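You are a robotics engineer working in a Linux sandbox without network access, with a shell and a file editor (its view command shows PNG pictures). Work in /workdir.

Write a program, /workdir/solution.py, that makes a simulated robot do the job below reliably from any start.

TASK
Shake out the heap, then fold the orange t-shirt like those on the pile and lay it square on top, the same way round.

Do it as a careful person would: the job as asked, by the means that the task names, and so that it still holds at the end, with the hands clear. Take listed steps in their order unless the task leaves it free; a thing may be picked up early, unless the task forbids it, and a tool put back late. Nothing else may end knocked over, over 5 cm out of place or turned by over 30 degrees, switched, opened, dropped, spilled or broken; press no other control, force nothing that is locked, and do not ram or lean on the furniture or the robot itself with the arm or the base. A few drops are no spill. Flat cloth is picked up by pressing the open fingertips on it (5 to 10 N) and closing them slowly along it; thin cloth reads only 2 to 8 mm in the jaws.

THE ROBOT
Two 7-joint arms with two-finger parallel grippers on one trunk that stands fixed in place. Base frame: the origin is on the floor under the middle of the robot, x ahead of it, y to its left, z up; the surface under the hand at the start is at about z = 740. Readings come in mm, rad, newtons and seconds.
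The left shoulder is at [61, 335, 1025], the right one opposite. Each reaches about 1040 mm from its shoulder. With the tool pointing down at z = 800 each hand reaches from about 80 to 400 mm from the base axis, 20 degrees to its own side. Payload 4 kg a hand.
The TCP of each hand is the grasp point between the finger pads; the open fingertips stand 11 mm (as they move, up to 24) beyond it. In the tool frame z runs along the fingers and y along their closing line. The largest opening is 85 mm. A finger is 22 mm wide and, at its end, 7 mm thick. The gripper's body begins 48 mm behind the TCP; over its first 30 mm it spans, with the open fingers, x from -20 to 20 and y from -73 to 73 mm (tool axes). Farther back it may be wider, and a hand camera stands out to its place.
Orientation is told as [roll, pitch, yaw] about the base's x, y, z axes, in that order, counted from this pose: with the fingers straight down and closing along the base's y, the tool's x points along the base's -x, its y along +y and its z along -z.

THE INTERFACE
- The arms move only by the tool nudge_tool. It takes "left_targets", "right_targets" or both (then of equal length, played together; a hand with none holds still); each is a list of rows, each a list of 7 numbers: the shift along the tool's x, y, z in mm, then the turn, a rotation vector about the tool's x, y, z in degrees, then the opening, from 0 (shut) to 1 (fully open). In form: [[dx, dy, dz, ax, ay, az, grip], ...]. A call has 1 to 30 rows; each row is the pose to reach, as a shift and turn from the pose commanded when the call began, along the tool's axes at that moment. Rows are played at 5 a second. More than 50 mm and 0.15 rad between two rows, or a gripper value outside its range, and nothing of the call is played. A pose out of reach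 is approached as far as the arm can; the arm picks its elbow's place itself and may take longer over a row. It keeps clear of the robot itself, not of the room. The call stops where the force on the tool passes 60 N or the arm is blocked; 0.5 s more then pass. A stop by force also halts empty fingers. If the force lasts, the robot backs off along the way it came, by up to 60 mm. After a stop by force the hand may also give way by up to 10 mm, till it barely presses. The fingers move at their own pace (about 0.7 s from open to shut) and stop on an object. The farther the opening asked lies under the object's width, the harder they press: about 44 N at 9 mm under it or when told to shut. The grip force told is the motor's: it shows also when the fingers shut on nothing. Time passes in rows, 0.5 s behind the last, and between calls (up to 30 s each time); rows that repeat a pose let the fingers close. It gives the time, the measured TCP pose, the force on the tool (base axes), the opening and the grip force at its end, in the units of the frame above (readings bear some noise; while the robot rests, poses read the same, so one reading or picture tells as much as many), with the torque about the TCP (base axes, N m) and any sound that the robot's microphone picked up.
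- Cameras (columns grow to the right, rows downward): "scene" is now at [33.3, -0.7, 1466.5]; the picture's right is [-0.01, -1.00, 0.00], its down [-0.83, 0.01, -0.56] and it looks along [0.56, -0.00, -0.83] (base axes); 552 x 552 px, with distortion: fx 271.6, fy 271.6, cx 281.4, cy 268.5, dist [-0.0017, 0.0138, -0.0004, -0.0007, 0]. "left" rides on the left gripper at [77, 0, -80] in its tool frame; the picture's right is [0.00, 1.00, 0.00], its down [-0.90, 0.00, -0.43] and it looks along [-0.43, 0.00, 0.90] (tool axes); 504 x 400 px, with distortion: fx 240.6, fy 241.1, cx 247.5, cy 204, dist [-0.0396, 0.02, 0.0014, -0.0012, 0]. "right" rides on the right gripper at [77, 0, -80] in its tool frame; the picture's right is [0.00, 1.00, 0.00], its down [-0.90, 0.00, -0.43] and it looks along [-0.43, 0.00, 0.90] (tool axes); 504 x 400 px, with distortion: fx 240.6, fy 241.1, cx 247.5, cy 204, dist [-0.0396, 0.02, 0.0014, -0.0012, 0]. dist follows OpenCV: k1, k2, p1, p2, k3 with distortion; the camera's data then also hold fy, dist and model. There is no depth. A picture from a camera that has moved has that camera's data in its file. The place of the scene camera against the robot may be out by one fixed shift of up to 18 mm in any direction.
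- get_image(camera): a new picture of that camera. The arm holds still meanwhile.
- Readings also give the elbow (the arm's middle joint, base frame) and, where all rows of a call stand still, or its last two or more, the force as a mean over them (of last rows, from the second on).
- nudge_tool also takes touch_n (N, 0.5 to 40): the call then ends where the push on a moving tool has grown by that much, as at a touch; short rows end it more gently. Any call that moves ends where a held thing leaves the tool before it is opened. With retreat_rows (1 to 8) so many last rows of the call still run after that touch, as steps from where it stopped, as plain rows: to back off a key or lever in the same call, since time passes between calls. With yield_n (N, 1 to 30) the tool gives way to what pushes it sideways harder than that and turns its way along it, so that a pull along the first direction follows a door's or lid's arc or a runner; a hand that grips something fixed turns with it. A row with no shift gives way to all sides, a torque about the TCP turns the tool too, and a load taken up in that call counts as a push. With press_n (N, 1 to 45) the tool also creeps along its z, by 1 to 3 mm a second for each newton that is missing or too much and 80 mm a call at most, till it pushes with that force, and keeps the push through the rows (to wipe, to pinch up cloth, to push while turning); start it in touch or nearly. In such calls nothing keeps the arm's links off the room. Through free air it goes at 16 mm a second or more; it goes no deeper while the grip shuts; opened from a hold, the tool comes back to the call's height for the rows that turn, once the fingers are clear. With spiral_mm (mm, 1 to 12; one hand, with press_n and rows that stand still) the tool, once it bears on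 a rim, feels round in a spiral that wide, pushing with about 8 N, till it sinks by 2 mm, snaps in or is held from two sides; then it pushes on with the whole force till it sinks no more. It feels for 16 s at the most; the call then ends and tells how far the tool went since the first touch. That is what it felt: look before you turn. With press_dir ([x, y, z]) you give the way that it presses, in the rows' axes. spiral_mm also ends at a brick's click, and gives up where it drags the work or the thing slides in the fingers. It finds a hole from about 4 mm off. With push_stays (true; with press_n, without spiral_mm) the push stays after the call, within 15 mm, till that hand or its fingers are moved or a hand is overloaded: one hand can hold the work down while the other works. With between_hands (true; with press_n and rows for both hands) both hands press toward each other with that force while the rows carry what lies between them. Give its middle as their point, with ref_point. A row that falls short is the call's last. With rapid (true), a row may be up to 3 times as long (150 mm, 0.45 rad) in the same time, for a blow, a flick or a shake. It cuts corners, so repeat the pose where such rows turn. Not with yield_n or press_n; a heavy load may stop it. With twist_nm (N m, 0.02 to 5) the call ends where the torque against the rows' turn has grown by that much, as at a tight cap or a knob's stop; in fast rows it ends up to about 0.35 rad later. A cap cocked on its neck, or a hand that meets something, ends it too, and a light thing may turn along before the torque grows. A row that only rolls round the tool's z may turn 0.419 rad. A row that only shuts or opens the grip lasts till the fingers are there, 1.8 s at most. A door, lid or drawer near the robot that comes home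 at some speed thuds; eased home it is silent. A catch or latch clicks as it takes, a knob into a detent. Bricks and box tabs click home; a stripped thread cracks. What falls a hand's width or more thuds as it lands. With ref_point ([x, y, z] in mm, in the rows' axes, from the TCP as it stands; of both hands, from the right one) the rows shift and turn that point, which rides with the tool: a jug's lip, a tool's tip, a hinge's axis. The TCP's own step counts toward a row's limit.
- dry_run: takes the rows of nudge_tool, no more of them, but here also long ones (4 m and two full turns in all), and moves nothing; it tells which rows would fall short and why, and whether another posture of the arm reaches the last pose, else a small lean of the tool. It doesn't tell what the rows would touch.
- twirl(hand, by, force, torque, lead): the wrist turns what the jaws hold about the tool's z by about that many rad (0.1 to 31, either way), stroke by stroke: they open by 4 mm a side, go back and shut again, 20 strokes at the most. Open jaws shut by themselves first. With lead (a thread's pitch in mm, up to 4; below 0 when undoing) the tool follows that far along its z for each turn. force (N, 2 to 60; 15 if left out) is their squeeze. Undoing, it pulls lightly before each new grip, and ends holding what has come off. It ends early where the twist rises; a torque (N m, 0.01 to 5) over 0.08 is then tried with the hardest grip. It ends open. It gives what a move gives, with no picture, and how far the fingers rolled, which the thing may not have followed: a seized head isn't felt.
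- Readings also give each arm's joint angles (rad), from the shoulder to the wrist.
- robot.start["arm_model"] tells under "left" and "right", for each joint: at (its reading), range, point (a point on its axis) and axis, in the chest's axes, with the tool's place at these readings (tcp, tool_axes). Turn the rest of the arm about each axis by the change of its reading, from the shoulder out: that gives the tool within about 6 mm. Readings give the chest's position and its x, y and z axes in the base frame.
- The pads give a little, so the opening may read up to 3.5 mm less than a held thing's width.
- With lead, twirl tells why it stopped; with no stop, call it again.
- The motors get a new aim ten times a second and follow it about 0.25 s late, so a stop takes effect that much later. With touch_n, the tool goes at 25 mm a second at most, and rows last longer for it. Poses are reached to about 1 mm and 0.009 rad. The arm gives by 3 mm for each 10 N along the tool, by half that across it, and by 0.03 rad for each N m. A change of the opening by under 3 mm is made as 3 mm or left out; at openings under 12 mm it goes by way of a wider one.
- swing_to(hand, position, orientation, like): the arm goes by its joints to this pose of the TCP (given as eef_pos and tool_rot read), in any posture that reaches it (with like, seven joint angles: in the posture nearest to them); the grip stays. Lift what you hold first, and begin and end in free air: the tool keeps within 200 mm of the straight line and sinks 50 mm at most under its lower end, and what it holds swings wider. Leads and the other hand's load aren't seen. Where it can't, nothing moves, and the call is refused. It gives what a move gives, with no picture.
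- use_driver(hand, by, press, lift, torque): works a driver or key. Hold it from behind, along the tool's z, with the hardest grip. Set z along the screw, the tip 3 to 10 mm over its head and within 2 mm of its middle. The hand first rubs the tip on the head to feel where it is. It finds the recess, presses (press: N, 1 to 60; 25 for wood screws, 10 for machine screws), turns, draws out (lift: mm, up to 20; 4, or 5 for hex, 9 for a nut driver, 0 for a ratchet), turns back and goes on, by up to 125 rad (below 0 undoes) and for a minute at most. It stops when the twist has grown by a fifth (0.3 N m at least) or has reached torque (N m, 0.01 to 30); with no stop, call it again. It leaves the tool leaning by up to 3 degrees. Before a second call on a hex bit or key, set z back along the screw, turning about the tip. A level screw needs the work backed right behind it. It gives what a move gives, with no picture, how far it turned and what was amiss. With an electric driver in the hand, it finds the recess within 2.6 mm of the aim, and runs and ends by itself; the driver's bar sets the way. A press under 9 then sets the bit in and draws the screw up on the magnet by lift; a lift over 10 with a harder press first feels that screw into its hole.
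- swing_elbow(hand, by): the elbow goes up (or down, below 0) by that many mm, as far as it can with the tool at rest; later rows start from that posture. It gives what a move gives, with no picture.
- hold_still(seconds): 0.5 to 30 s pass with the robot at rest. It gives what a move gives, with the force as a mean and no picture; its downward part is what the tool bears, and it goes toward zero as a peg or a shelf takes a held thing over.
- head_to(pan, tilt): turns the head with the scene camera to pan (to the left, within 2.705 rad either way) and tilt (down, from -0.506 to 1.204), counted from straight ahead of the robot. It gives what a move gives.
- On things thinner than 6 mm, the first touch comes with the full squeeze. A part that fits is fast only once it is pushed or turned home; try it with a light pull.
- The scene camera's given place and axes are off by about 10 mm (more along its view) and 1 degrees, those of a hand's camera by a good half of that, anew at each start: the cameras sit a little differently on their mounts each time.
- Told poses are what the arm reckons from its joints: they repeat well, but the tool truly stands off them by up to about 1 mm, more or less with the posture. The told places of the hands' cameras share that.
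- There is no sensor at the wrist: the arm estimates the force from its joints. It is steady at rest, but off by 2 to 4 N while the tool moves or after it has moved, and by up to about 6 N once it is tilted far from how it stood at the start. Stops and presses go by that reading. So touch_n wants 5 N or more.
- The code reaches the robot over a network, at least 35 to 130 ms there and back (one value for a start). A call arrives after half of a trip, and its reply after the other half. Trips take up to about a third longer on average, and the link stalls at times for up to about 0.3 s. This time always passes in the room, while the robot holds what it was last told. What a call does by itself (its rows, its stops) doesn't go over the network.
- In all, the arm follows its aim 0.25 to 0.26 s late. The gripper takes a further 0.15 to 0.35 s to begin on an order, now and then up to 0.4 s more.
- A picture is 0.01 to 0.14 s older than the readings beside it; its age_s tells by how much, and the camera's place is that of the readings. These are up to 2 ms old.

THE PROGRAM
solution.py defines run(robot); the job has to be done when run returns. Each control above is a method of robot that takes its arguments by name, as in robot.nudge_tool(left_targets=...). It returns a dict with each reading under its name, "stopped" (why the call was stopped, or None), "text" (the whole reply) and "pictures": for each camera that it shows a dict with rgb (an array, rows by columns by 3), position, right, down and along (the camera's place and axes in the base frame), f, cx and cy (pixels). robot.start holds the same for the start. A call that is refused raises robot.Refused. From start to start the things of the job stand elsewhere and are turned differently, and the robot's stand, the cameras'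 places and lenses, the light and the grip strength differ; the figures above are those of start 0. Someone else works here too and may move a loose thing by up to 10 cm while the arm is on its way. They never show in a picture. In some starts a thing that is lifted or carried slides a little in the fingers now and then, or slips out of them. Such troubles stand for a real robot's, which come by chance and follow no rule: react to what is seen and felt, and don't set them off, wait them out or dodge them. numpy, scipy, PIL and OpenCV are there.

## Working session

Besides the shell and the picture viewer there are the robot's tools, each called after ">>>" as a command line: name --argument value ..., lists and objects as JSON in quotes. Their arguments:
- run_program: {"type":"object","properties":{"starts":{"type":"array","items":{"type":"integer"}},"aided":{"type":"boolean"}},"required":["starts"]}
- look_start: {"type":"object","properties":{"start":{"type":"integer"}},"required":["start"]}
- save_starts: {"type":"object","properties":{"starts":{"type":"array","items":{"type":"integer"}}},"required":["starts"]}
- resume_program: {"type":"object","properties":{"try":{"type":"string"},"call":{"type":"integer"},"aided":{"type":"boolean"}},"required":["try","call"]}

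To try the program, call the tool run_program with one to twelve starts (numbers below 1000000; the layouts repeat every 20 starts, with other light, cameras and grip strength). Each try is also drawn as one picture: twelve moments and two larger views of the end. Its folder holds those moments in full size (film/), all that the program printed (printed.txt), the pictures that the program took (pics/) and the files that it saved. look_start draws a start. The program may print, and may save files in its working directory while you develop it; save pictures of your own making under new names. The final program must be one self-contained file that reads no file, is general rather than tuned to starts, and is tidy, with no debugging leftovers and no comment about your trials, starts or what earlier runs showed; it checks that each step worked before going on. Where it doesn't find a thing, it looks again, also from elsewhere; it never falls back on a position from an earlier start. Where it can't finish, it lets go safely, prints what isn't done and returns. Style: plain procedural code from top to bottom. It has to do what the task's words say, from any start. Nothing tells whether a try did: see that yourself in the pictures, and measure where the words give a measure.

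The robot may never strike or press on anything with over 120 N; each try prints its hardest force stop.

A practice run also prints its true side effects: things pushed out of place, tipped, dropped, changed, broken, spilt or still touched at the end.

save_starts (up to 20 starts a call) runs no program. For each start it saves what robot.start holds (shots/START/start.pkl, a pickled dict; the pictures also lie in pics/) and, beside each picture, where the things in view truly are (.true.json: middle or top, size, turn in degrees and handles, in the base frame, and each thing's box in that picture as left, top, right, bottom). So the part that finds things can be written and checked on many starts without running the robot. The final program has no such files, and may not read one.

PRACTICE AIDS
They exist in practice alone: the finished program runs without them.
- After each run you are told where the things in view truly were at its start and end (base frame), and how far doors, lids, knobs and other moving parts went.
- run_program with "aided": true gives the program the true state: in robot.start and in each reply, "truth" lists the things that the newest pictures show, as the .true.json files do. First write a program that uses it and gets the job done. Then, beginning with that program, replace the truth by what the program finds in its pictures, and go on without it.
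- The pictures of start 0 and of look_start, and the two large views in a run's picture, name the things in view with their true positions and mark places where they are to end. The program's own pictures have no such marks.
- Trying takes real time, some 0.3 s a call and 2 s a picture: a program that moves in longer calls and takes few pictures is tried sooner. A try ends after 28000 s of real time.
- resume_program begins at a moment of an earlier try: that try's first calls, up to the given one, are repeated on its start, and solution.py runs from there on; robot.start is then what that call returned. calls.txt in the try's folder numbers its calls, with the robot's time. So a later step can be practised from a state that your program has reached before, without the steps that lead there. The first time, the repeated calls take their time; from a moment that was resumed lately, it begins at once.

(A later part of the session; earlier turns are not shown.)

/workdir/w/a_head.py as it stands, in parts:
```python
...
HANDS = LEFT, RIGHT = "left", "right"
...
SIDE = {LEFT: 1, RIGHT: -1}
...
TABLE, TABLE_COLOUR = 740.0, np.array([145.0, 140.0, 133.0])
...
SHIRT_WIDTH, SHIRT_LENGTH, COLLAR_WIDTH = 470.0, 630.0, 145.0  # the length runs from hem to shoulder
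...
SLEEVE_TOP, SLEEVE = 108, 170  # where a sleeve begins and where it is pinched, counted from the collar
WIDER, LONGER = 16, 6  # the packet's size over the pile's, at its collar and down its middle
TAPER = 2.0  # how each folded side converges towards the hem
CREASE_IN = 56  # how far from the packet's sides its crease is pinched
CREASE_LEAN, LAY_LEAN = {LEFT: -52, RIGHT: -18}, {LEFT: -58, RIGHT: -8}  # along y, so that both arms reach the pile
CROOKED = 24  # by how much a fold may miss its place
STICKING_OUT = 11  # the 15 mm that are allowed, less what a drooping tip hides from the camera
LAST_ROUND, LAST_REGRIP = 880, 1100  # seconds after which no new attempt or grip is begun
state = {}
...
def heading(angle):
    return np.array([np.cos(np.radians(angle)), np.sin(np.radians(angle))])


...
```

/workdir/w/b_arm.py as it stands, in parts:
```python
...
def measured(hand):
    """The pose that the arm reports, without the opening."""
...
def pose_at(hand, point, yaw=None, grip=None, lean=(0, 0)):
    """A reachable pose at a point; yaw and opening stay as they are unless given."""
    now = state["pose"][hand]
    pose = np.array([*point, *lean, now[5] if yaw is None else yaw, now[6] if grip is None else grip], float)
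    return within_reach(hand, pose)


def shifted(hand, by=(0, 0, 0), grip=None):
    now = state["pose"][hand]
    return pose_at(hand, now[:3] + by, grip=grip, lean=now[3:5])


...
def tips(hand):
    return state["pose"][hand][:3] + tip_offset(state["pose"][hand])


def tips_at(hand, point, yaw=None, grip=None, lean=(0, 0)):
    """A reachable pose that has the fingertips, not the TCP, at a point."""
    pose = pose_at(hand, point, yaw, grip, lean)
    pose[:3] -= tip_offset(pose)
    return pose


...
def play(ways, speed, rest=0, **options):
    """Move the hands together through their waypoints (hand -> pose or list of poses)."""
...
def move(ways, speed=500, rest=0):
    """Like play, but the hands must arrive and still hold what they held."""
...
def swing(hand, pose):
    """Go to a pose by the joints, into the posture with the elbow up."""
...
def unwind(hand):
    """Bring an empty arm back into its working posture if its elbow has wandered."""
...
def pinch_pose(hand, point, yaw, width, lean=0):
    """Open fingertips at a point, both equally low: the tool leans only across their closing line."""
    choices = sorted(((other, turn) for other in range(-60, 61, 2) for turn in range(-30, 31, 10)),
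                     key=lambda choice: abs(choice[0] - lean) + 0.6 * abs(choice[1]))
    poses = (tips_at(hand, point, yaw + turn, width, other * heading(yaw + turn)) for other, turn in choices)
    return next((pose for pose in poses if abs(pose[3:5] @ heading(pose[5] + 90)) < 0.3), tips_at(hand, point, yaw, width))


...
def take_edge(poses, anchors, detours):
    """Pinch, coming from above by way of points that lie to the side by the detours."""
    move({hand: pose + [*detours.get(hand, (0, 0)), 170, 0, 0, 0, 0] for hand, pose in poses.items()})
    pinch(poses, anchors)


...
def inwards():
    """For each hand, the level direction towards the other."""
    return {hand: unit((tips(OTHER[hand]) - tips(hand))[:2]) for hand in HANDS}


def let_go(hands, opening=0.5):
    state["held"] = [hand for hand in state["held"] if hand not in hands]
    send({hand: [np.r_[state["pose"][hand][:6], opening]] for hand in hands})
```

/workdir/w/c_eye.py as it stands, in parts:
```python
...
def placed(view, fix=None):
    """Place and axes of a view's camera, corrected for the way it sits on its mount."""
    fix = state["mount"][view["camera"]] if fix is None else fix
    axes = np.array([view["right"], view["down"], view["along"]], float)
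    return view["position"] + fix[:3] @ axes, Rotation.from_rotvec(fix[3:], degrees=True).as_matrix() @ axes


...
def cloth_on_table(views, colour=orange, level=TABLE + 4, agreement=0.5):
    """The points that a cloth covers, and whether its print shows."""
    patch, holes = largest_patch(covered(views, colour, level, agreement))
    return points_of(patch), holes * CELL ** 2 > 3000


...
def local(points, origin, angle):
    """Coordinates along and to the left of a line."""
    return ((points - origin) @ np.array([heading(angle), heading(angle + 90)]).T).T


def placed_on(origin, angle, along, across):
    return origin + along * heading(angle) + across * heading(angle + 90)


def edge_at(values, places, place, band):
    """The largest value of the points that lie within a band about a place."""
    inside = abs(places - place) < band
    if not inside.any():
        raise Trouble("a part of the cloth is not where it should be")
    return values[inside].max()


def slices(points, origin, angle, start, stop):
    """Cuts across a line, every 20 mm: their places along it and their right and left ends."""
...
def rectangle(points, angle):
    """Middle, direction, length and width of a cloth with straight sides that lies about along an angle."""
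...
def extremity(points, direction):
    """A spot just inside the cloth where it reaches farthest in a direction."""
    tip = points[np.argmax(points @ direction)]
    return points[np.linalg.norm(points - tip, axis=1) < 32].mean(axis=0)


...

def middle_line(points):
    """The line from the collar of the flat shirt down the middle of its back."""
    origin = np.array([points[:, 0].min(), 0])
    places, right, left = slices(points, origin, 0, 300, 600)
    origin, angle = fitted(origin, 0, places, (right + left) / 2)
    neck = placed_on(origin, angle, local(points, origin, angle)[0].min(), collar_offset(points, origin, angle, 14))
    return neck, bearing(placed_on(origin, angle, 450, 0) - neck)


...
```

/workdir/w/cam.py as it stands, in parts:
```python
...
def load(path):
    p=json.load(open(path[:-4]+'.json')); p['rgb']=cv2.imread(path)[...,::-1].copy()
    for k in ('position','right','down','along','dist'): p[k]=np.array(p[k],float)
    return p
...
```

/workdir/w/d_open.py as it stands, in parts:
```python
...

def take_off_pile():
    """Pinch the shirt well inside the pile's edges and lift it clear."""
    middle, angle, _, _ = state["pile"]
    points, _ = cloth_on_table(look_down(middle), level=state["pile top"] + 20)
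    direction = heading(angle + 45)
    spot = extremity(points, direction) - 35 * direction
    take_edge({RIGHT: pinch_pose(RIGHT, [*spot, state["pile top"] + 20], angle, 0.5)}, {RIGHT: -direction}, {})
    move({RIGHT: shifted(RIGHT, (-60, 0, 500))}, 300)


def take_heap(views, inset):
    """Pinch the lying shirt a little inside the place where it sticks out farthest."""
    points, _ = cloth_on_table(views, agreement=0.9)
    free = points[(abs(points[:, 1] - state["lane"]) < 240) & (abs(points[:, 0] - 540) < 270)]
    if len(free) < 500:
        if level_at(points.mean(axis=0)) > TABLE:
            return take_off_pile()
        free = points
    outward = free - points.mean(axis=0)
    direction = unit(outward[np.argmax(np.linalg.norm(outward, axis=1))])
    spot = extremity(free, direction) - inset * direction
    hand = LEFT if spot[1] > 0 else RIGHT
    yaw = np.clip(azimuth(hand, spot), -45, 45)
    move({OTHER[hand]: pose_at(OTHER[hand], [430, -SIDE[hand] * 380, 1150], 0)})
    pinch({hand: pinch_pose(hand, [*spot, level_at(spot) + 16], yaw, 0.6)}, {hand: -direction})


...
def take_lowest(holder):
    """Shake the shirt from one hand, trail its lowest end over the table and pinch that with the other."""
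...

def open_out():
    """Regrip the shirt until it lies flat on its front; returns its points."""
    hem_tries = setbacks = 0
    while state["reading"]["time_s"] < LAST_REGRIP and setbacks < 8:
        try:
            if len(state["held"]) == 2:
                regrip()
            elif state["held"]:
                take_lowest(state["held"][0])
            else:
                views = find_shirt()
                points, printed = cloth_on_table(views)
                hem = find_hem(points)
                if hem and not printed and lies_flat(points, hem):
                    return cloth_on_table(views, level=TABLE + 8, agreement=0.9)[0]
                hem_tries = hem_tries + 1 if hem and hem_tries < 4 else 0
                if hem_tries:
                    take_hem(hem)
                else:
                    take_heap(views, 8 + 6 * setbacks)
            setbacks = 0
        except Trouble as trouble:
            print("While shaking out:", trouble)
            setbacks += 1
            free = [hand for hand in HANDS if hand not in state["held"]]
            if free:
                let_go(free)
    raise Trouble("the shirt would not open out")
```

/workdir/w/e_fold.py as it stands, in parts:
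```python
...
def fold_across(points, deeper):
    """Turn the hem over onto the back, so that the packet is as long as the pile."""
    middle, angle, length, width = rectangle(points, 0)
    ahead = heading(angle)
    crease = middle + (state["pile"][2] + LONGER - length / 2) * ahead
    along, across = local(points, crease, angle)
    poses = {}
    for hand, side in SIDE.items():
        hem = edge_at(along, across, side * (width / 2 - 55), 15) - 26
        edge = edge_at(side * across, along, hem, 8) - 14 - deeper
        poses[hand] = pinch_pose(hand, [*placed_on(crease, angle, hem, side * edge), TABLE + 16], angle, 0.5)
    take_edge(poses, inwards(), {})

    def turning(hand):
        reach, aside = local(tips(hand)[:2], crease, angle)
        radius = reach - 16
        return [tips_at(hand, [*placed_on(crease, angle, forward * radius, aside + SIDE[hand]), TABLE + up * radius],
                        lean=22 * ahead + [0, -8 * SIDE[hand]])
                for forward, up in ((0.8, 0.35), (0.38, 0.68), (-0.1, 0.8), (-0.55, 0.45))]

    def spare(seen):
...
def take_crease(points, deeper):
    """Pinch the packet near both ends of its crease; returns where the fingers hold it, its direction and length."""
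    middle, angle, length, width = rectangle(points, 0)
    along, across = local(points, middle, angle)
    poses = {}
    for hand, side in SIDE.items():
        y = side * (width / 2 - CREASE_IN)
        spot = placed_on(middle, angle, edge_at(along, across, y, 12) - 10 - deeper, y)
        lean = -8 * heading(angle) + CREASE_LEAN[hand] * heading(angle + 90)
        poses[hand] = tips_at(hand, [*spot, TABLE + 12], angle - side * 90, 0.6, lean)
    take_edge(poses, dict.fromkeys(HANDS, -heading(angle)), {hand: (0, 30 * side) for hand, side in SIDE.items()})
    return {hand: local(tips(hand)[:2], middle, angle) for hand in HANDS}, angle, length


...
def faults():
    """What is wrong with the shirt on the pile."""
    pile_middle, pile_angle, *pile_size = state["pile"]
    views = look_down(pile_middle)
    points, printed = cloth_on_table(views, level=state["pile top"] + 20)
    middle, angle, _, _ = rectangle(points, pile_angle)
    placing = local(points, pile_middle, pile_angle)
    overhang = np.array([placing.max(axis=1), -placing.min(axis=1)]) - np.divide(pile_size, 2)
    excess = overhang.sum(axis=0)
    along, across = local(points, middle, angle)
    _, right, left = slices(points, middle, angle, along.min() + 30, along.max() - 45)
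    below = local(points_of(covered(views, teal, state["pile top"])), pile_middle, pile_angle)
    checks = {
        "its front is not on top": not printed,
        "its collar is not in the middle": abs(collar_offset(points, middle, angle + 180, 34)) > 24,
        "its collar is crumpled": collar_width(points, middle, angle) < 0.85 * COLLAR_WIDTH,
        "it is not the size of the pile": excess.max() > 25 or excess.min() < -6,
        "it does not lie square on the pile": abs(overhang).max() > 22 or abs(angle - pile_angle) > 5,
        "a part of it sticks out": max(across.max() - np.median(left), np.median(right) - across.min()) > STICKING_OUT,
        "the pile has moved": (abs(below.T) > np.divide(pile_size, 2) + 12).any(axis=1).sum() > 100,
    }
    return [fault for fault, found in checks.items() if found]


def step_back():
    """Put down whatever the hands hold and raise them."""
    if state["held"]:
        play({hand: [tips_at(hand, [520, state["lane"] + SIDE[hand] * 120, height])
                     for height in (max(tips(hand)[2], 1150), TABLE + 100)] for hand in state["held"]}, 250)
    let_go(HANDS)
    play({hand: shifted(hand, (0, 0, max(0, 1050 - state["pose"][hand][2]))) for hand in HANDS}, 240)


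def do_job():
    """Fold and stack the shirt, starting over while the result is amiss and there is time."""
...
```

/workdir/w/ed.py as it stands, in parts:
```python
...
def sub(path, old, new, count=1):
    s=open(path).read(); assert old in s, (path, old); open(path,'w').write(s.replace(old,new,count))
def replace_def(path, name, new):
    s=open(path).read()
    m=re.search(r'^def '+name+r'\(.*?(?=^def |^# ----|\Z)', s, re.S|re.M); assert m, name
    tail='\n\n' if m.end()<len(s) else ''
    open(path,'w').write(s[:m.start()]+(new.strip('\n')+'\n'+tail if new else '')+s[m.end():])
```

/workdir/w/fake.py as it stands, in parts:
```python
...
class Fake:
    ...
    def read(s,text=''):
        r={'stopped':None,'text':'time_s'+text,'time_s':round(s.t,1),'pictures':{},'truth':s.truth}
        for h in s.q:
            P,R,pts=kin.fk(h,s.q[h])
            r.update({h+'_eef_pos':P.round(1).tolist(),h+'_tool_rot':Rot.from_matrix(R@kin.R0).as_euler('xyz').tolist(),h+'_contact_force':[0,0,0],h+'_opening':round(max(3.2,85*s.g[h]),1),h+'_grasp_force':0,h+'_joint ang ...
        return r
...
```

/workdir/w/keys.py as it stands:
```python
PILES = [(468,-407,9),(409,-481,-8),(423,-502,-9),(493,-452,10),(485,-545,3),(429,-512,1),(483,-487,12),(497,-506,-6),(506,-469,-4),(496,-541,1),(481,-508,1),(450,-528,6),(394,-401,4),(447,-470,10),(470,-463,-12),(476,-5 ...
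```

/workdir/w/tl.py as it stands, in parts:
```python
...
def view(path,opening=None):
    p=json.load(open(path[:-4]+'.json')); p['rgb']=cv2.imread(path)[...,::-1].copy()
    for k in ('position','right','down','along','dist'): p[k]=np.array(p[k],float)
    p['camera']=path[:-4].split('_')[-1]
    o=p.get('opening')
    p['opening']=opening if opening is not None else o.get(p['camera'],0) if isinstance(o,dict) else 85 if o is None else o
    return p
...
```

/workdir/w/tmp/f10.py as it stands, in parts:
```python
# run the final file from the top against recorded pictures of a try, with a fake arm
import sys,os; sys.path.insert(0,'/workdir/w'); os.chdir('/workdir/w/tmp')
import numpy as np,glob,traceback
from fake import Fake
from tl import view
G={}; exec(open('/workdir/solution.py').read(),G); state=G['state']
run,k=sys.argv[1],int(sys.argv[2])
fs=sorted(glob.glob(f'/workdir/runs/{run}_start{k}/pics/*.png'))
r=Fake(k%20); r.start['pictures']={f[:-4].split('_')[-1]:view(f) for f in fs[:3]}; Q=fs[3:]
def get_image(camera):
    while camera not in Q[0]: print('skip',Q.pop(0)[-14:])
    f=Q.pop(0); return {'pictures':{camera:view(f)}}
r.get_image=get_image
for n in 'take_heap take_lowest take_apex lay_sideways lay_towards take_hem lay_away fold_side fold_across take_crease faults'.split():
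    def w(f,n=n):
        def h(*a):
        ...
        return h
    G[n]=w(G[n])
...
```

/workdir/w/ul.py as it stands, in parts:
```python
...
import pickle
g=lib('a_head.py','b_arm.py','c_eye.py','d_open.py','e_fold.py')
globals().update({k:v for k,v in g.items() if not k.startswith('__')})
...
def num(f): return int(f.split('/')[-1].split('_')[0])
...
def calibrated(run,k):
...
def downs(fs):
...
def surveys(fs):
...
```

View /workdir/w/tmp/o1.png

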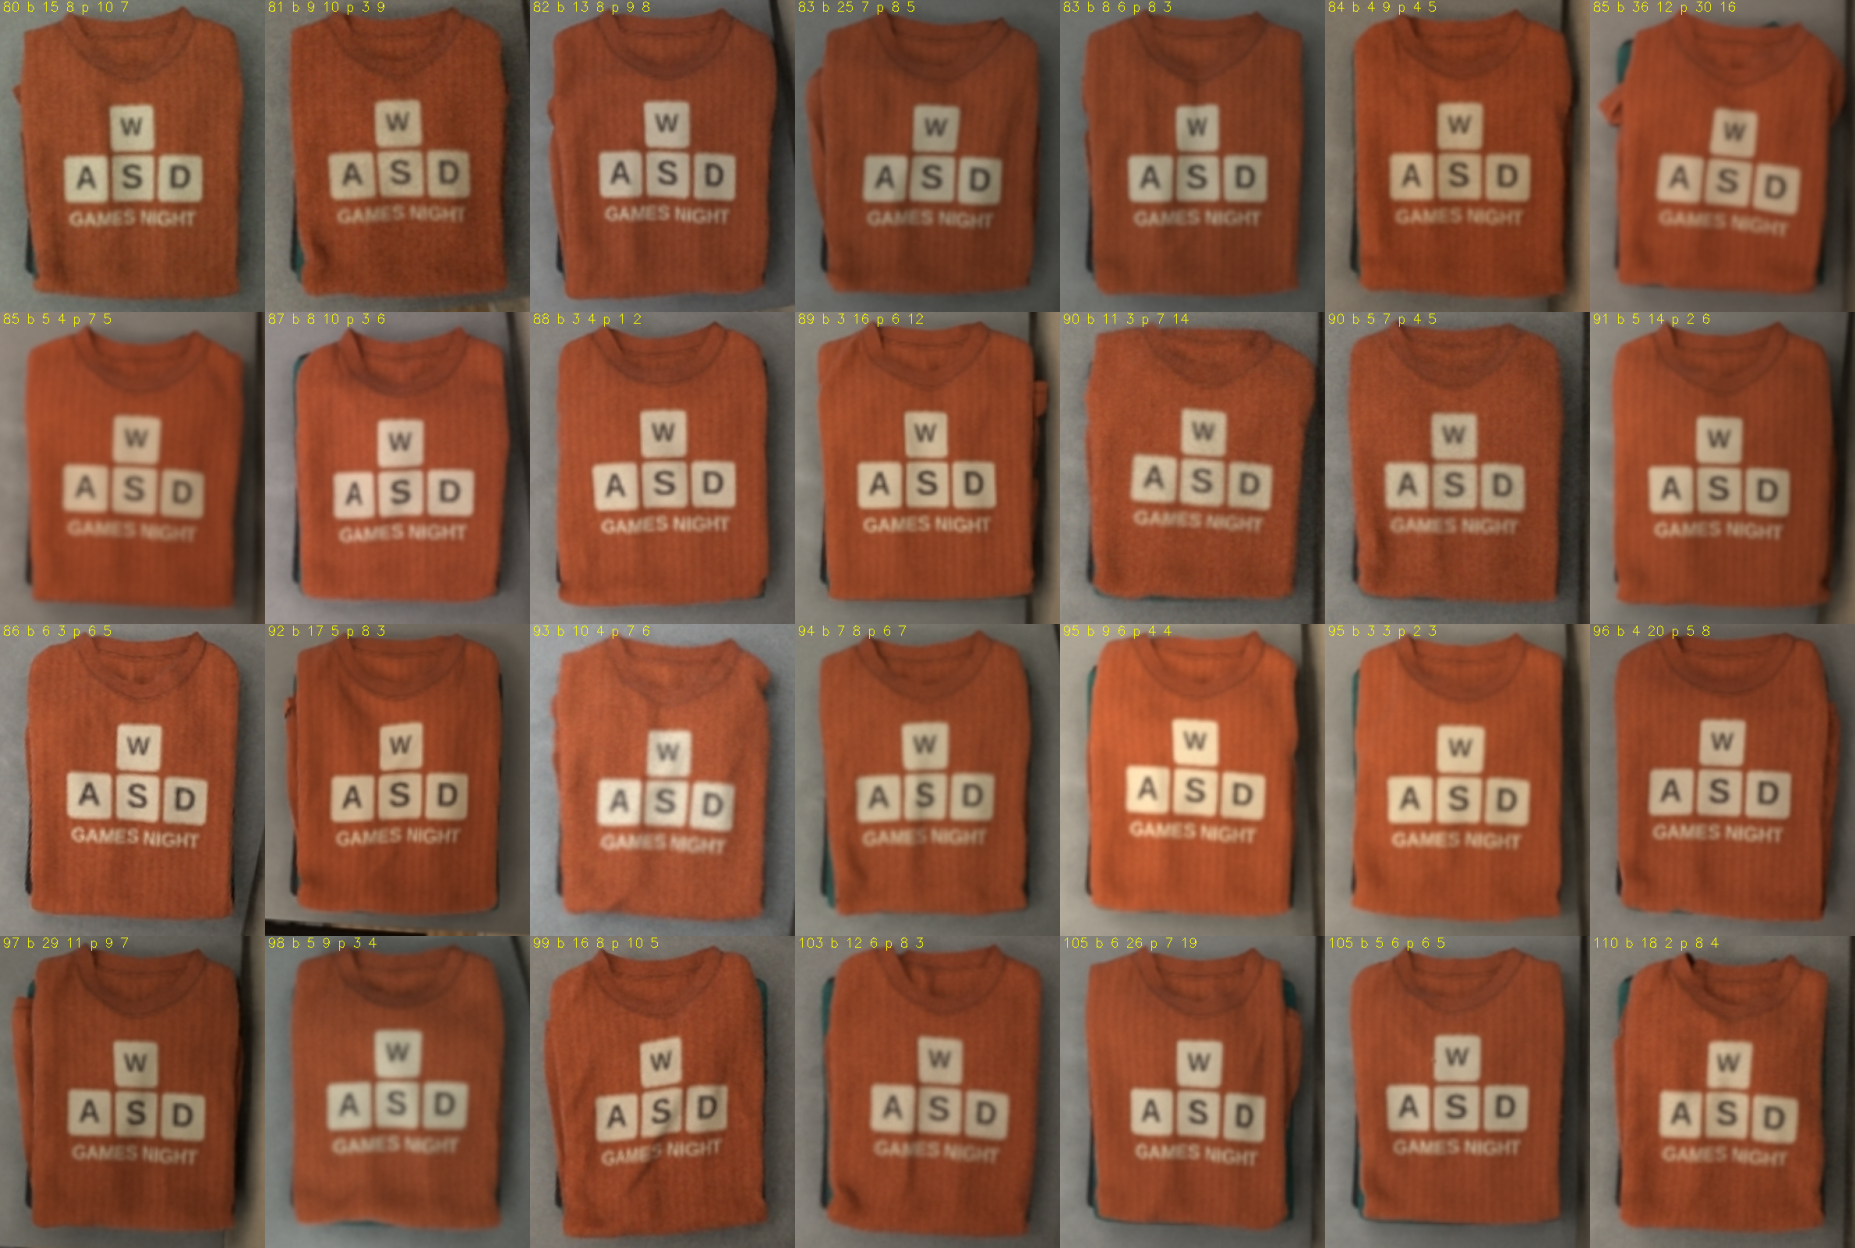

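```bash
cd /workdir/w; cat ed.py; cat > tmp/e20.py <<'E'
import sys; sys.path.insert(0,'/workdir/w')
from ed import *
sub('a_head.py','WIDER, LONGER = 16, 6','WIDER, LONGER = 20, 6')
sub('a_head.py','TAPER = 2.0','TAPER = 3.0')
sub('a_head.py','STICKING_OUT = 11  # the 15 mm that are allowed, less what a drooping tip hides from the camera','STICKING_OUT = 14  # the 15 mm that are allowed, less a margin')
replace_def('d_open.py','take_off_pile','''def take_off_pile(views):
    """Pinch the shirt well inside the pile's edges and lift it clear."""
    angle, level = state["pile"][1], state["pile top"] + 20
    direction = heading(angle + 45)
    spot = extremity(cloth_on_table(views, level=level, agreement=0.9)[0], direction) - 35 * direction
    take_edge({RIGHT: pinch_pose(RIGHT, [*spot, level], angle, 0.5)}, {RIGHT: -direction}, {})
    move({RIGHT: shifted(RIGHT, (-60, 0, 500))}, 300)
''')
sub('d_open.py','return take_off_pile()','return take_off_pile(views)')
sb='''def step_back():
    """Put down whatever the hands hold and raise them."""
    if state["held"]:
        play({hand: [tips_at(hand, [520, state["lane"] + SIDE[hand] * 120, height])
                     for height in (max(tips(hand)[2], 1150), TABLE + 100)] for hand in state["held"]}, 250)
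    let_go(HANDS)
    play({hand: shifted(hand, (0, 0, max(0, 1050 - state["pose"][hand][2]))) for hand in HANDS}, 240)


'''
sub('e_fold.py',sb,'')
sub('d_open.py','def open_out():',sb+'''def recover(setbacks):
    """Open the empty hands after a setback. After every third in a row, put the shirt down and reset the arms."""
    free = [hand for hand in HANDS if hand not in state["held"]]
    if setbacks % 3 == 0:
        step_back()
        for hand in HANDS:
            unwind(hand)
    elif free:
        let_go(free)


def open_out():''')
sub('d_open.py','''            free = [hand for hand in HANDS if hand not in state["held"]]
            if free:
                let_go(free)
''','''            recover(setbacks)
''')
sub('c_eye.py','def middle_line(points):','''def bulge(points, origin, angle, side):
    """How far a packet's side sticks out beyond its usual width, or beyond the line from crease to shoulder."""
    along, across = local(points, origin, angle) * [[1], [side]]
    edge = np.array([edge_at(across, along, place, 3) for place in np.arange(along.min() + 30, along.max() - 44, 6)])
    chord = np.linspace(edge[:5].mean(), edge[-2:].mean(), len(edge))
    return (edge - np.minimum(chord, np.median(edge))).max()


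def middle_line(points):''')
sub('e_fold.py','''    along, across = local(points, middle, angle)
    _, right, left = slices(points, middle, angle, along.min() + 30, along.max() - 45)
''','')
sub('e_fold.py','max(across.max() - np.median(left), np.median(right) - across.min()) > STICKING_OUT','max(bulge(points, middle, angle, side) for side in (1, -1)) > STICKING_OUT')
sub('e_fold.py','0.85 * COLLAR_WIDTH','0.8 * COLLAR_WIDTH')
E
python3 tmp/e20.py; ./mk a_head.py b_arm.py c_eye.py d_open.py e_fold.py; diff old/017/solution.py ../solution.py
cat > tmp/u10.py <<'E'
import sys; sys.path.insert(0,'/workdir/w')
from ul import *
for k,n,(m,a,l,w),pts,im in pickle.load(open('tmp/placed.pkl','rb')):
    m2,a2,l2,w2=rectangle(pts,a); print(k,'%.0f %.0f'%tuple(bulge(pts,m2,a2,s) for s in (1,-1)),end=' | ')
print()
for run,k in (('015',83),('015',85),('015',90),('017',95),('017',97),('017',105)):
    fs=calibrated(run,k); state['pile top']=779
    D=downs(fs); P=[p for p in pickle.load(open('tmp/placed.pkl','rb')) if p[0]==k][0]
    s=[s for s in surveys(fs) if num(s[0])>P[1]][0]; vs=[view(f,0) for f in s]
    d=heading(P[2][1]+45)
    print(k,extremity(P[3],d),extremity(cloth_on_table(vs,level=799,agreement=0.9)[0],d),extremity(cloth_on_table(vs,level=799)[0],d))
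E
python3 tmp/u10.py
```

```text
import re
def sub(path, old, new, count=1):
    s=open(path).read(); assert old in s, (path, old); open(path,'w').write(s.replace(old,new,count))
def replace_def(path, name, new):
    s=open(path).read()
    m=re.search(r'^def '+name+r'\(.*?(?=^def |^# ----|\Z)', s, re.S|re.M); assert m, name
    tail='\n\n' if m.end()<len(s) else ''
    open(path,'w').write(s[:m.start()]+(new.strip('\n')+'\n'+tail if new else '')+s[m.end():])
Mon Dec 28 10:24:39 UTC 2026
27,28c27,28
< WIDER, LONGER = 16, 6  # the packet's size over the pile's, at its collar and down its middle
< TAPER = 2.0  # how each folded side converges towards the hem
---
> WIDER, LONGER = 20, 6  # the packet's size over the pile's, at its collar and down its middle
> TAPER = 3.0  # how each folded side converges towards the hem
32c32
< STICKING_OUT = 11  # the 15 mm that are allowed, less what a drooping tip hides from the camera
---
> STICKING_OUT = 14  # the 15 mm that are allowed, less a margin
565a566,573
> def bulge(points, origin, angle, side):
>     """How far a packet's side sticks out beyond its usual width, or beyond the line from crease to shoulder."""
>     along, across = local(points, origin, angle) * [[1], [side]]
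>     edge = np.array([edge_at(across, along, place, 3) for place in np.arange(along.min() + 30, along.max() - 44, 6)])
>     chord = np.linspace(edge[:5].mean(), edge[-2:].mean(), len(edge))
>     return (edge - np.minimum(chord, np.median(edge))).max()
> 
> 
665c673
< def take_off_pile():
---
> def take_off_pile(views):
667,668c675
<     middle, angle, _, _ = state["pile"]
<     points, _ = cloth_on_table(look_down(middle), level=state["pile top"] + 20)
---
>     angle, level = state["pile"][1], state["pile top"] + 20
670,671c677,678
<     spot = extremity(points, direction) - 35 * direction
<     take_edge({RIGHT: pinch_pose(RIGHT, [*spot, state["pile top"] + 20], angle, 0.5)}, {RIGHT: -direction}, {})
---
>     spot = extremity(cloth_on_table(views, level=level, agreement=0.9)[0], direction) - 35 * direction
>     take_edge({RIGHT: pinch_pose(RIGHT, [*spot, level], angle, 0.5)}, {RIGHT: -direction}, {})
681c688
<             return take_off_pile()
---
>             return take_off_pile(views)
807a815,834
> def step_back():
>     """Put down whatever the hands hold and raise them."""
>     if state["held"]:
>         play({hand: [tips_at(hand, [520, state["lane"] + SIDE[hand] * 120, height])
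>                      for height in (max(tips(hand)[2], 1150), TABLE + 100)] for hand in state["held"]}, 250)
>     let_go(HANDS)
>     play({hand: shifted(hand, (0, 0, max(0, 1050 - state["pose"][hand][2]))) for hand in HANDS}, 240)
> 
> 
> def recover(setbacks):
>     """Open the empty hands after a setback. After every third in a row, put the shirt down and reset the arms."""
>     free = [hand for hand in HANDS if hand not in state["held"]]
>     if setbacks % 3 == 0:
>         step_back()
>         for hand in HANDS:
>             unwind(hand)
>     elif free:
>         let_go(free)
> 
> 
832,834c859
<             free = [hand for hand in HANDS if hand not in state["held"]]
<             if free:
<                 let_go(free)
---
>             recover(setbacks)
1046,1047d1070
<     along, across = local(points, middle, angle)
<     _, right, left = slices(points, middle, angle, along.min() + 30, along.max() - 45)
1052c1075
<         "its collar is crumpled": collar_width(points, middle, angle) < 0.85 * COLLAR_WIDTH,
---
>         "its collar is crumpled": collar_width(points, middle, angle) < 0.8 * COLLAR_WIDTH,
1055c1078
<         "a part of it sticks out": max(across.max() - np.median(left), np.median(right) - across.min()) > STICKING_OUT,
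---
>         "a part of it sticks out": max(bulge(points, middle, angle, side) for side in (1, -1)) > STICKING_OUT,
1059,1067d1081
< 
< 
< def step_back():
<     """Put down whatever the hands hold and raise them."""
<     if state["held"]:
<         play({hand: [tips_at(hand, [520, state["lane"] + SIDE[hand] * 120, height])
<                      for height in (max(tips(hand)[2], 1150), TABLE + 100)] for hand in state["held"]}, 250)
<     let_go(HANDS)
<     play({hand: shifted(hand, (0, 0, max(0, 1050 - state["pose"][hand][2]))) for hand in HANDS}, 240)
80 15 8 | 81 9 10 | 82 13 8 | 83 25 7 | 83 8 6 | 84 4 9 | 85 36 16 | 85 8 6 | 87 8 10 | 88 3 4 | 89 7 16 | 90 11 14 | 90 5 7 | 91 5 14 | 86 6 5 | 92 17 5 | 93 10 7 | 94 7 8 | 95 9 6 | 95 3 3 | 96 5 20 | 97 29 11 | 98 5 9 | 99 16 8 | 103 12 6 | 105 7 26 | 105 6 6 | 110 18 4 | 
83 [ 617.3 -318.1] [ 611.2 -313.6] [ 617.4 -309.4]
85 [ 565.2 -414. ] [ 567.9 -413.1] [ 576.1 -408.3]
90 [ 634.4 -399. ] [ 623.5 -386.1] [ 638.2 -384.3]
95 [ 640.4 -432.8] [ 627.5 -417.5] [ 639.2 -414.4]
97 [ 557.7 -428.2] [ 557.6 -425.8] [ 560.4 -417.8]
105 [ 574.9 -393.6] [ 564.5 -384.3] [ 578.6 -381.2]
```

```bash
cd /workdir/w; cat > res97.py <<E


def run(robot):
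    state.update(robot=robot, reading=robot.start, pose={}, held=[RIGHT], gain={k:np.array(v) for k,v in $(sed -n 2p tmp/r97.txt).items()},
                 mount={k:np.array(v) for k,v in $(sed -n 1p tmp/r97.txt).items()})
    state["pile"]=(np.array([410.48,-542.9]),3.4,351.9,271.8); state["pile top"]=776.4; state["lane"]=68
    for hand in HANDS:
        state["pose"][hand] = np.r_[measured(hand), 0]
    global regrip
    def regrip():
        raise KeyboardInterrupt
    try:
        open_out()
    except KeyboardInterrupt:
        print("two hands hold", state["reading"]["time_s"], state["reading"]["left_joint angles"], state["reading"]["right_joint angles"])
E
./mk a_head.py b_arm.py c_eye.py d_open.py e_fold.py res97.py
```

```text
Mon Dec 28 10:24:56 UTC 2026
```

>>> resume_program --try "017_start97" --call 158

```text
start 97: the program ran to its end; ended at 364 s after 28 calls; force stops 0; side effects: games tee is still touched; picture: runs/019_start97/film.png
truly, at the start (base frame, mm): orange t-shirt middle [454.0, -54.0, 784.0], its own corners (two of the hem, then the upper outer ends) [[547.0, -47.0, 743.0], [443.0, -73.0, 742.0], [534.0, 71.0, 752.0], [522.0, -114.0, 741.0]], the middle of its top edge [344.0, -23.0, 744.0], 12% lying open; folded teal t-shirt middle [415.0, -542.0, 769.0], turned -86.0 degrees; folded black t-shirt middle [430.0, -533.0, 749.0], turned -89.0 degrees
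truly, at the end (base frame, mm): orange t-shirt middle [446.0, 250.0, 855.0], its own corners (two of the hem, then the upper outer ends) [[367.0, 81.0, 742.0], [492.0, -26.0, 756.0], [466.0, 238.0, 741.0], [421.0, 341.0, 914.0]], the middle of its top edge [521.0, 341.0, 946.0], 23% lying open; putty pot middle [375.0, 483.0, 769.0], turned -90.0 degrees; screen spray middle [290.0, 456.0, 795.0], turned -90.0 degrees; cleaning caddy middle [383.0, 528.0, 752.0], turned -90.0 degrees; lens fluid bottle middle [380.0, 553.0, 774.0], turned -90.0 degrees; green cloth middle [705.0, 453.0, 758.0], its own corners [[765.0, 550.0, 743.0], [683.0, 481.0, 741.0], [622.0, 349.0, 741.0], [777.0, 475.0, 741.0]], 22% lying open; air blower middle [285.0, 523.0, 798.0], turned -90.0 degrees; swab tube middle [370.0, 606.0, 785.0], turned -90.0 degrees; red lens brush middle [280.0, 588.0, 788.0], turned -90.0 degrees
While shaking out: an arm was stopped: out of reach
While shaking out: an arm was stopped: out of reach
While shaking out: an arm was stopped: out of reach
two hands hold 363.5 [-0.171, 0.284, -0.232, 1.497, 0.065, 1.365, -0.066] [0.546, 0.822, -0.152, 1.616, 0.175, 0.712, -0.777]
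```

```bash
cd /workdir/w; ./mk a_head.py b_arm.py c_eye.py d_open.py e_fold.py; cat /workdir/runs/019_start97/calls.txt | tail -32; python3 tmp/f10.py 017 98 | tail -14; python3 tmp/f10.py 017 105 | tail -24
```

```text
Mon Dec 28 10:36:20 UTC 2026
155 299.9 s nudge_tool
156 302.1 s nudge_tool
157 305.9 s nudge_tool
158 308.4 s nudge_tool
159 312.2 s nudge_tool
160 313.4 s nudge_tool
161 314.2 s nudge_tool
162 315.6 s nudge_tool
163 316.5 s nudge_tool
164 317.3 s nudge_tool
165 318.7 s nudge_tool
166 319.8 s nudge_tool
167 321.4 s nudge_tool
168 322.8 s nudge_tool
169 323.6 s nudge_tool
170 326.3 s swing_to
171 332.4 s swing_to
172 334.5 s nudge_tool
173 334.7 s get_image
174 334.8 s get_image
175 335.0 s get_image
176 337.8 s nudge_tool
177 340.4 s nudge_tool
178 343.0 s nudge_tool
179 346.9 s nudge_tool
180 352.0 s nudge_tool
181 354.3 s swing_to
182 354.5 s get_image
183 357.9 s nudge_tool
184 358.0 s get_image
185 360.2 s nudge_tool
186 363.5 s nudge_tool
  take_heap 
  take_lowest 
  take_apex 
  lay_towards 
  take_hem 
  lay_sideways 
  fold_side 
  fold_side 
  fold_across 
  take_crease 
  faults []
The shirt is folded and lies on the pile.
{'left': array([1.0859128 , 1.04731268, 1.02720773]), 'right': array([1.0726668 , 1.0065526 , 0.98307578]), 'scene': array([1.16743345, 1.1611517 , 1.17590479])} (array([ 491.49638387, -471.97900399]), np.float64(-16.24592568440682), np.float64(352.78513577172134), np.float64(271.83932788442803)) 777.8354307617578
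skip s/284_left.png
skip /285_right.png
  fold_side 
skip s/294_left.png
skip /295_right.png
skip s/297_left.png
skip /298_right.png
skip s/304_left.png
skip /305_right.png
Starting over: a side fold is crooked
skip /308_right.png
skip /319_right.png
 line 1107, in run
  File "<string>", line 1088, in do_job
  File "<string>", line 845, in open_out
  File "<string>", line 653, in find_shirt
  File "<string>", line 647, in survey
  File "<string>", line 293, in picture
  File "/workdir/w/tmp/f10.py", line 11, in get_image
    while camera not in Q[0]: print('skip',Q.pop(0)[-14:])
                        ~^^^
IndexError: list index out of range

{'left': array([1.09678151, 1.07253886, 1.08161748]), 'right': array([1.03086484, 1.00997843, 1.00405126]), 'scene': array([1.14173228, 1.08873885, 1.0972216 ])} (array([ 427.58270027, -512.06148039]), np.float64(0.704459385831793), np.float64(351.2357047940501), np.float64(270.05333447710535)) 771.2939856944198
```

```bash
cd /workdir/w; cat > tmp/e21.py <<'E'
import sys; sys.path.insert(0,'/workdir/w')
from ed import *
sub('e_fold.py','''    poses = {}
    for hand, side in SIDE.items():
        hem = edge_at(along, across, side * (width / 2 - 55), 15) - 26
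        edge = edge_at(side * across, along, hem, 8) - 14 - deeper
        poses[hand] = pinch_pose(hand, [*placed_on(crease, angle, hem, side * edge), TABLE + 16], angle, 0.5)
    take_edge(poses, inwards(), {})
''','''    hem = {hand: edge_at(along, across, side * (width / 2 - 55), 15) - 26 for hand, side in SIDE.items()}
    edge = {hand: edge_at(side * across, along, hem[hand], 8) for hand, side in SIDE.items()}
    inset = min(14 + deeper, (edge[LEFT] + edge[RIGHT] - CLOSEST) / 2)
    spots = {hand: placed_on(crease, angle, hem[hand], side * (edge[hand] - inset)) for hand, side in SIDE.items()}
    take_edge({hand: pinch_pose(hand, [*spot, TABLE + 16], angle, 0.5) for hand, spot in spots.items()}, inwards(), {})
''')
sub('a_head.py','CREASE_IN = 56','CLOSEST = 188  # how near each other the hands may begin to pinch towards each other\nCREASE_IN = 56')
E
python3 tmp/e21.py; ./mk a_head.py b_arm.py c_eye.py d_open.py e_fold.py; python3 -m pyflakes ../solution.py 2>&1 | head; awk 'length>125' ../solution.py; python3 tmp/f10.py 017 98 | tail -8;  python3 tmp/f10.py 017 92 | tail -28 | cut -c1-200; mkdir -p old/020; cp a_head.py b_arm.py c_eye.py d_open.py e_fold.py ../solution.py old/020/
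cat > tmp/f11.py <<'E'
# take_off_pile + take_lowest's first move with the fake arm, for every pile layout
import sys,os; sys.path.insert(0,'/workdir/w'); os.chdir('/workdir/w/tmp')
import numpy as np
from fake import Fake
from keys import PILES
G={}; exec(open('/workdir/solution.py').read(),G); globals().update({k:v for k,v in G.items() if not k.startswith('__')})
P=[(468,-407,9),(409,-481,-8),(423,-502,-9),(493,-452,10),(485,-545,3),(429,-512,1),(483,-487,12),(497,-506,-6),(506,-469,-4),(496,-541,1),(481,-508,1),(450,-528,6),(394,-401,4),(447,-470,10),(470,-463,-12),(476,-522,-2),(504,-395,-11),(415,-542,4),(496,-471,-16),(484,-431,19)]
for k,(x,y,a) in enumerate(P):
    r=Fake(0); log=[]
    real=r.nudge_tool
    def nudge(**kw):
        o=real(**kw); log.append((o['text'][6:],o['right_joint angles'])); return o
    r.nudge_tool=nudge
    state.update(robot=r,reading=r.start,pose={},held=[],pile=(np.array([x,y]),a,350,270),lane=np.clip(y+470,68,85)); state['pile top']=778
    for h in HANDS: state['pose'][h]=np.r_[measured(h),1]
    for h in HANDS: swing(h,pose_at(h,[480,state['lane']+SIDE[h]*150,1280],0,0,(25,0)))
    al,ac=np.meshgrid(np.arange(-175,175,4),np.arange(-135,135,4)); pts=np.array([x,y])+al.reshape(-1,1)*heading(a)+ac.reshape(-1,1)*heading(a+90)
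    G['cloth_on_table']=lambda *a,**k:(pts,True)
    def stop(*a): raise StopIteration
    G['cloth_in_air']=stop
    try: take_off_pile(None); take_lowest(RIGHT)
    except StopIteration: pass
    print(k,[t for t,_ in log if t],'min j2 %.2f'%min(q[1] for _,q in log),'max j3 %.2f'%max(abs(q[2]) for _,q in log))
E
python3 tmp/f11.py
```

```text
python3.13: No module named pyflakes
  lay_sideways 
  fold_side 
  fold_side 
  fold_across 
  take_crease 
  faults []
The shirt is folded and lies on the pile.
{'left': array([1.0859128 , 1.04731268, 1.02720773]), 'right': array([1.0726668 , 1.0065526 , 0.98307578]), 'scene': array([1.16743345, 1.1611517 , 1.17590479])} (array([ 491.49638387, -471.97900399]), np.float64(-16.24592568440682), np.float64(352.78513577172134), np.float64(271.83932788442803)) 777.8354307617578
  take_heap 
  take_lowest 
  take_apex 
  lay_sideways 
  take_hem 
  lay_sideways 
  fold_side 
  fold_side 
  fold_across 
  take_crease 
  faults ['a part of it sticks out']
Starting over: a part of it sticks out
 line 1107, in run
  File "<string>", line 1088, in do_job
  File "<string>", line 846, in open_out
  File "<string>", line 654, in find_shirt
  File "<string>", line 648, in survey
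  File "<string>", line 294, in picture
  File "/workdir/w/tmp/f10.py", line 11, in get_image
    while camera not in Q[0]: print('skip',Q.pop(0)[-14:])
                        ~^^^
IndexError: list index out of range

{'left': array([1.23423707, 1.2297601 , 1.25130178]), 'right': array([1.17330918, 1.20809824, 1.26228036]), 'scene': array([1.42516432, 1.40534029, 1.45552011])} (array([ 391.83340645, -400.97078308])
0 [] min j2 0.23 max j3 0.13
1 [] min j2 0.19 max j3 0.29
2 [] min j2 0.23 max j3 0.30
3 [] min j2 0.23 max j3 0.14
4 [] min j2 0.23 max j3 0.24
5 [] min j2 0.22 max j3 0.27
6 [] min j2 0.23 max j3 0.17
7 [] min j2 0.23 max j3 0.24
8 [] min j2 0.23 max j3 0.20
9 [] min j2 0.23 max j3 0.24
10 [] min j2 0.23 max j3 0.22
11 [] min j2 0.23 max j3 0.25
12 [] min j2 0.10 max j3 0.22
13 [] min j2 0.21 max j3 0.19
14 [] min j2 0.23 max j3 0.25
15 [] min j2 0.23 max j3 0.25
16 [] min j2 0.23 max j3 0.18
17 [] min j2 0.19 max j3 0.30
18 [] min j2 0.23 max j3 0.25
19 [] min j2 0.23 max j3 0.15
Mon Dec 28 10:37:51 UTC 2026
```

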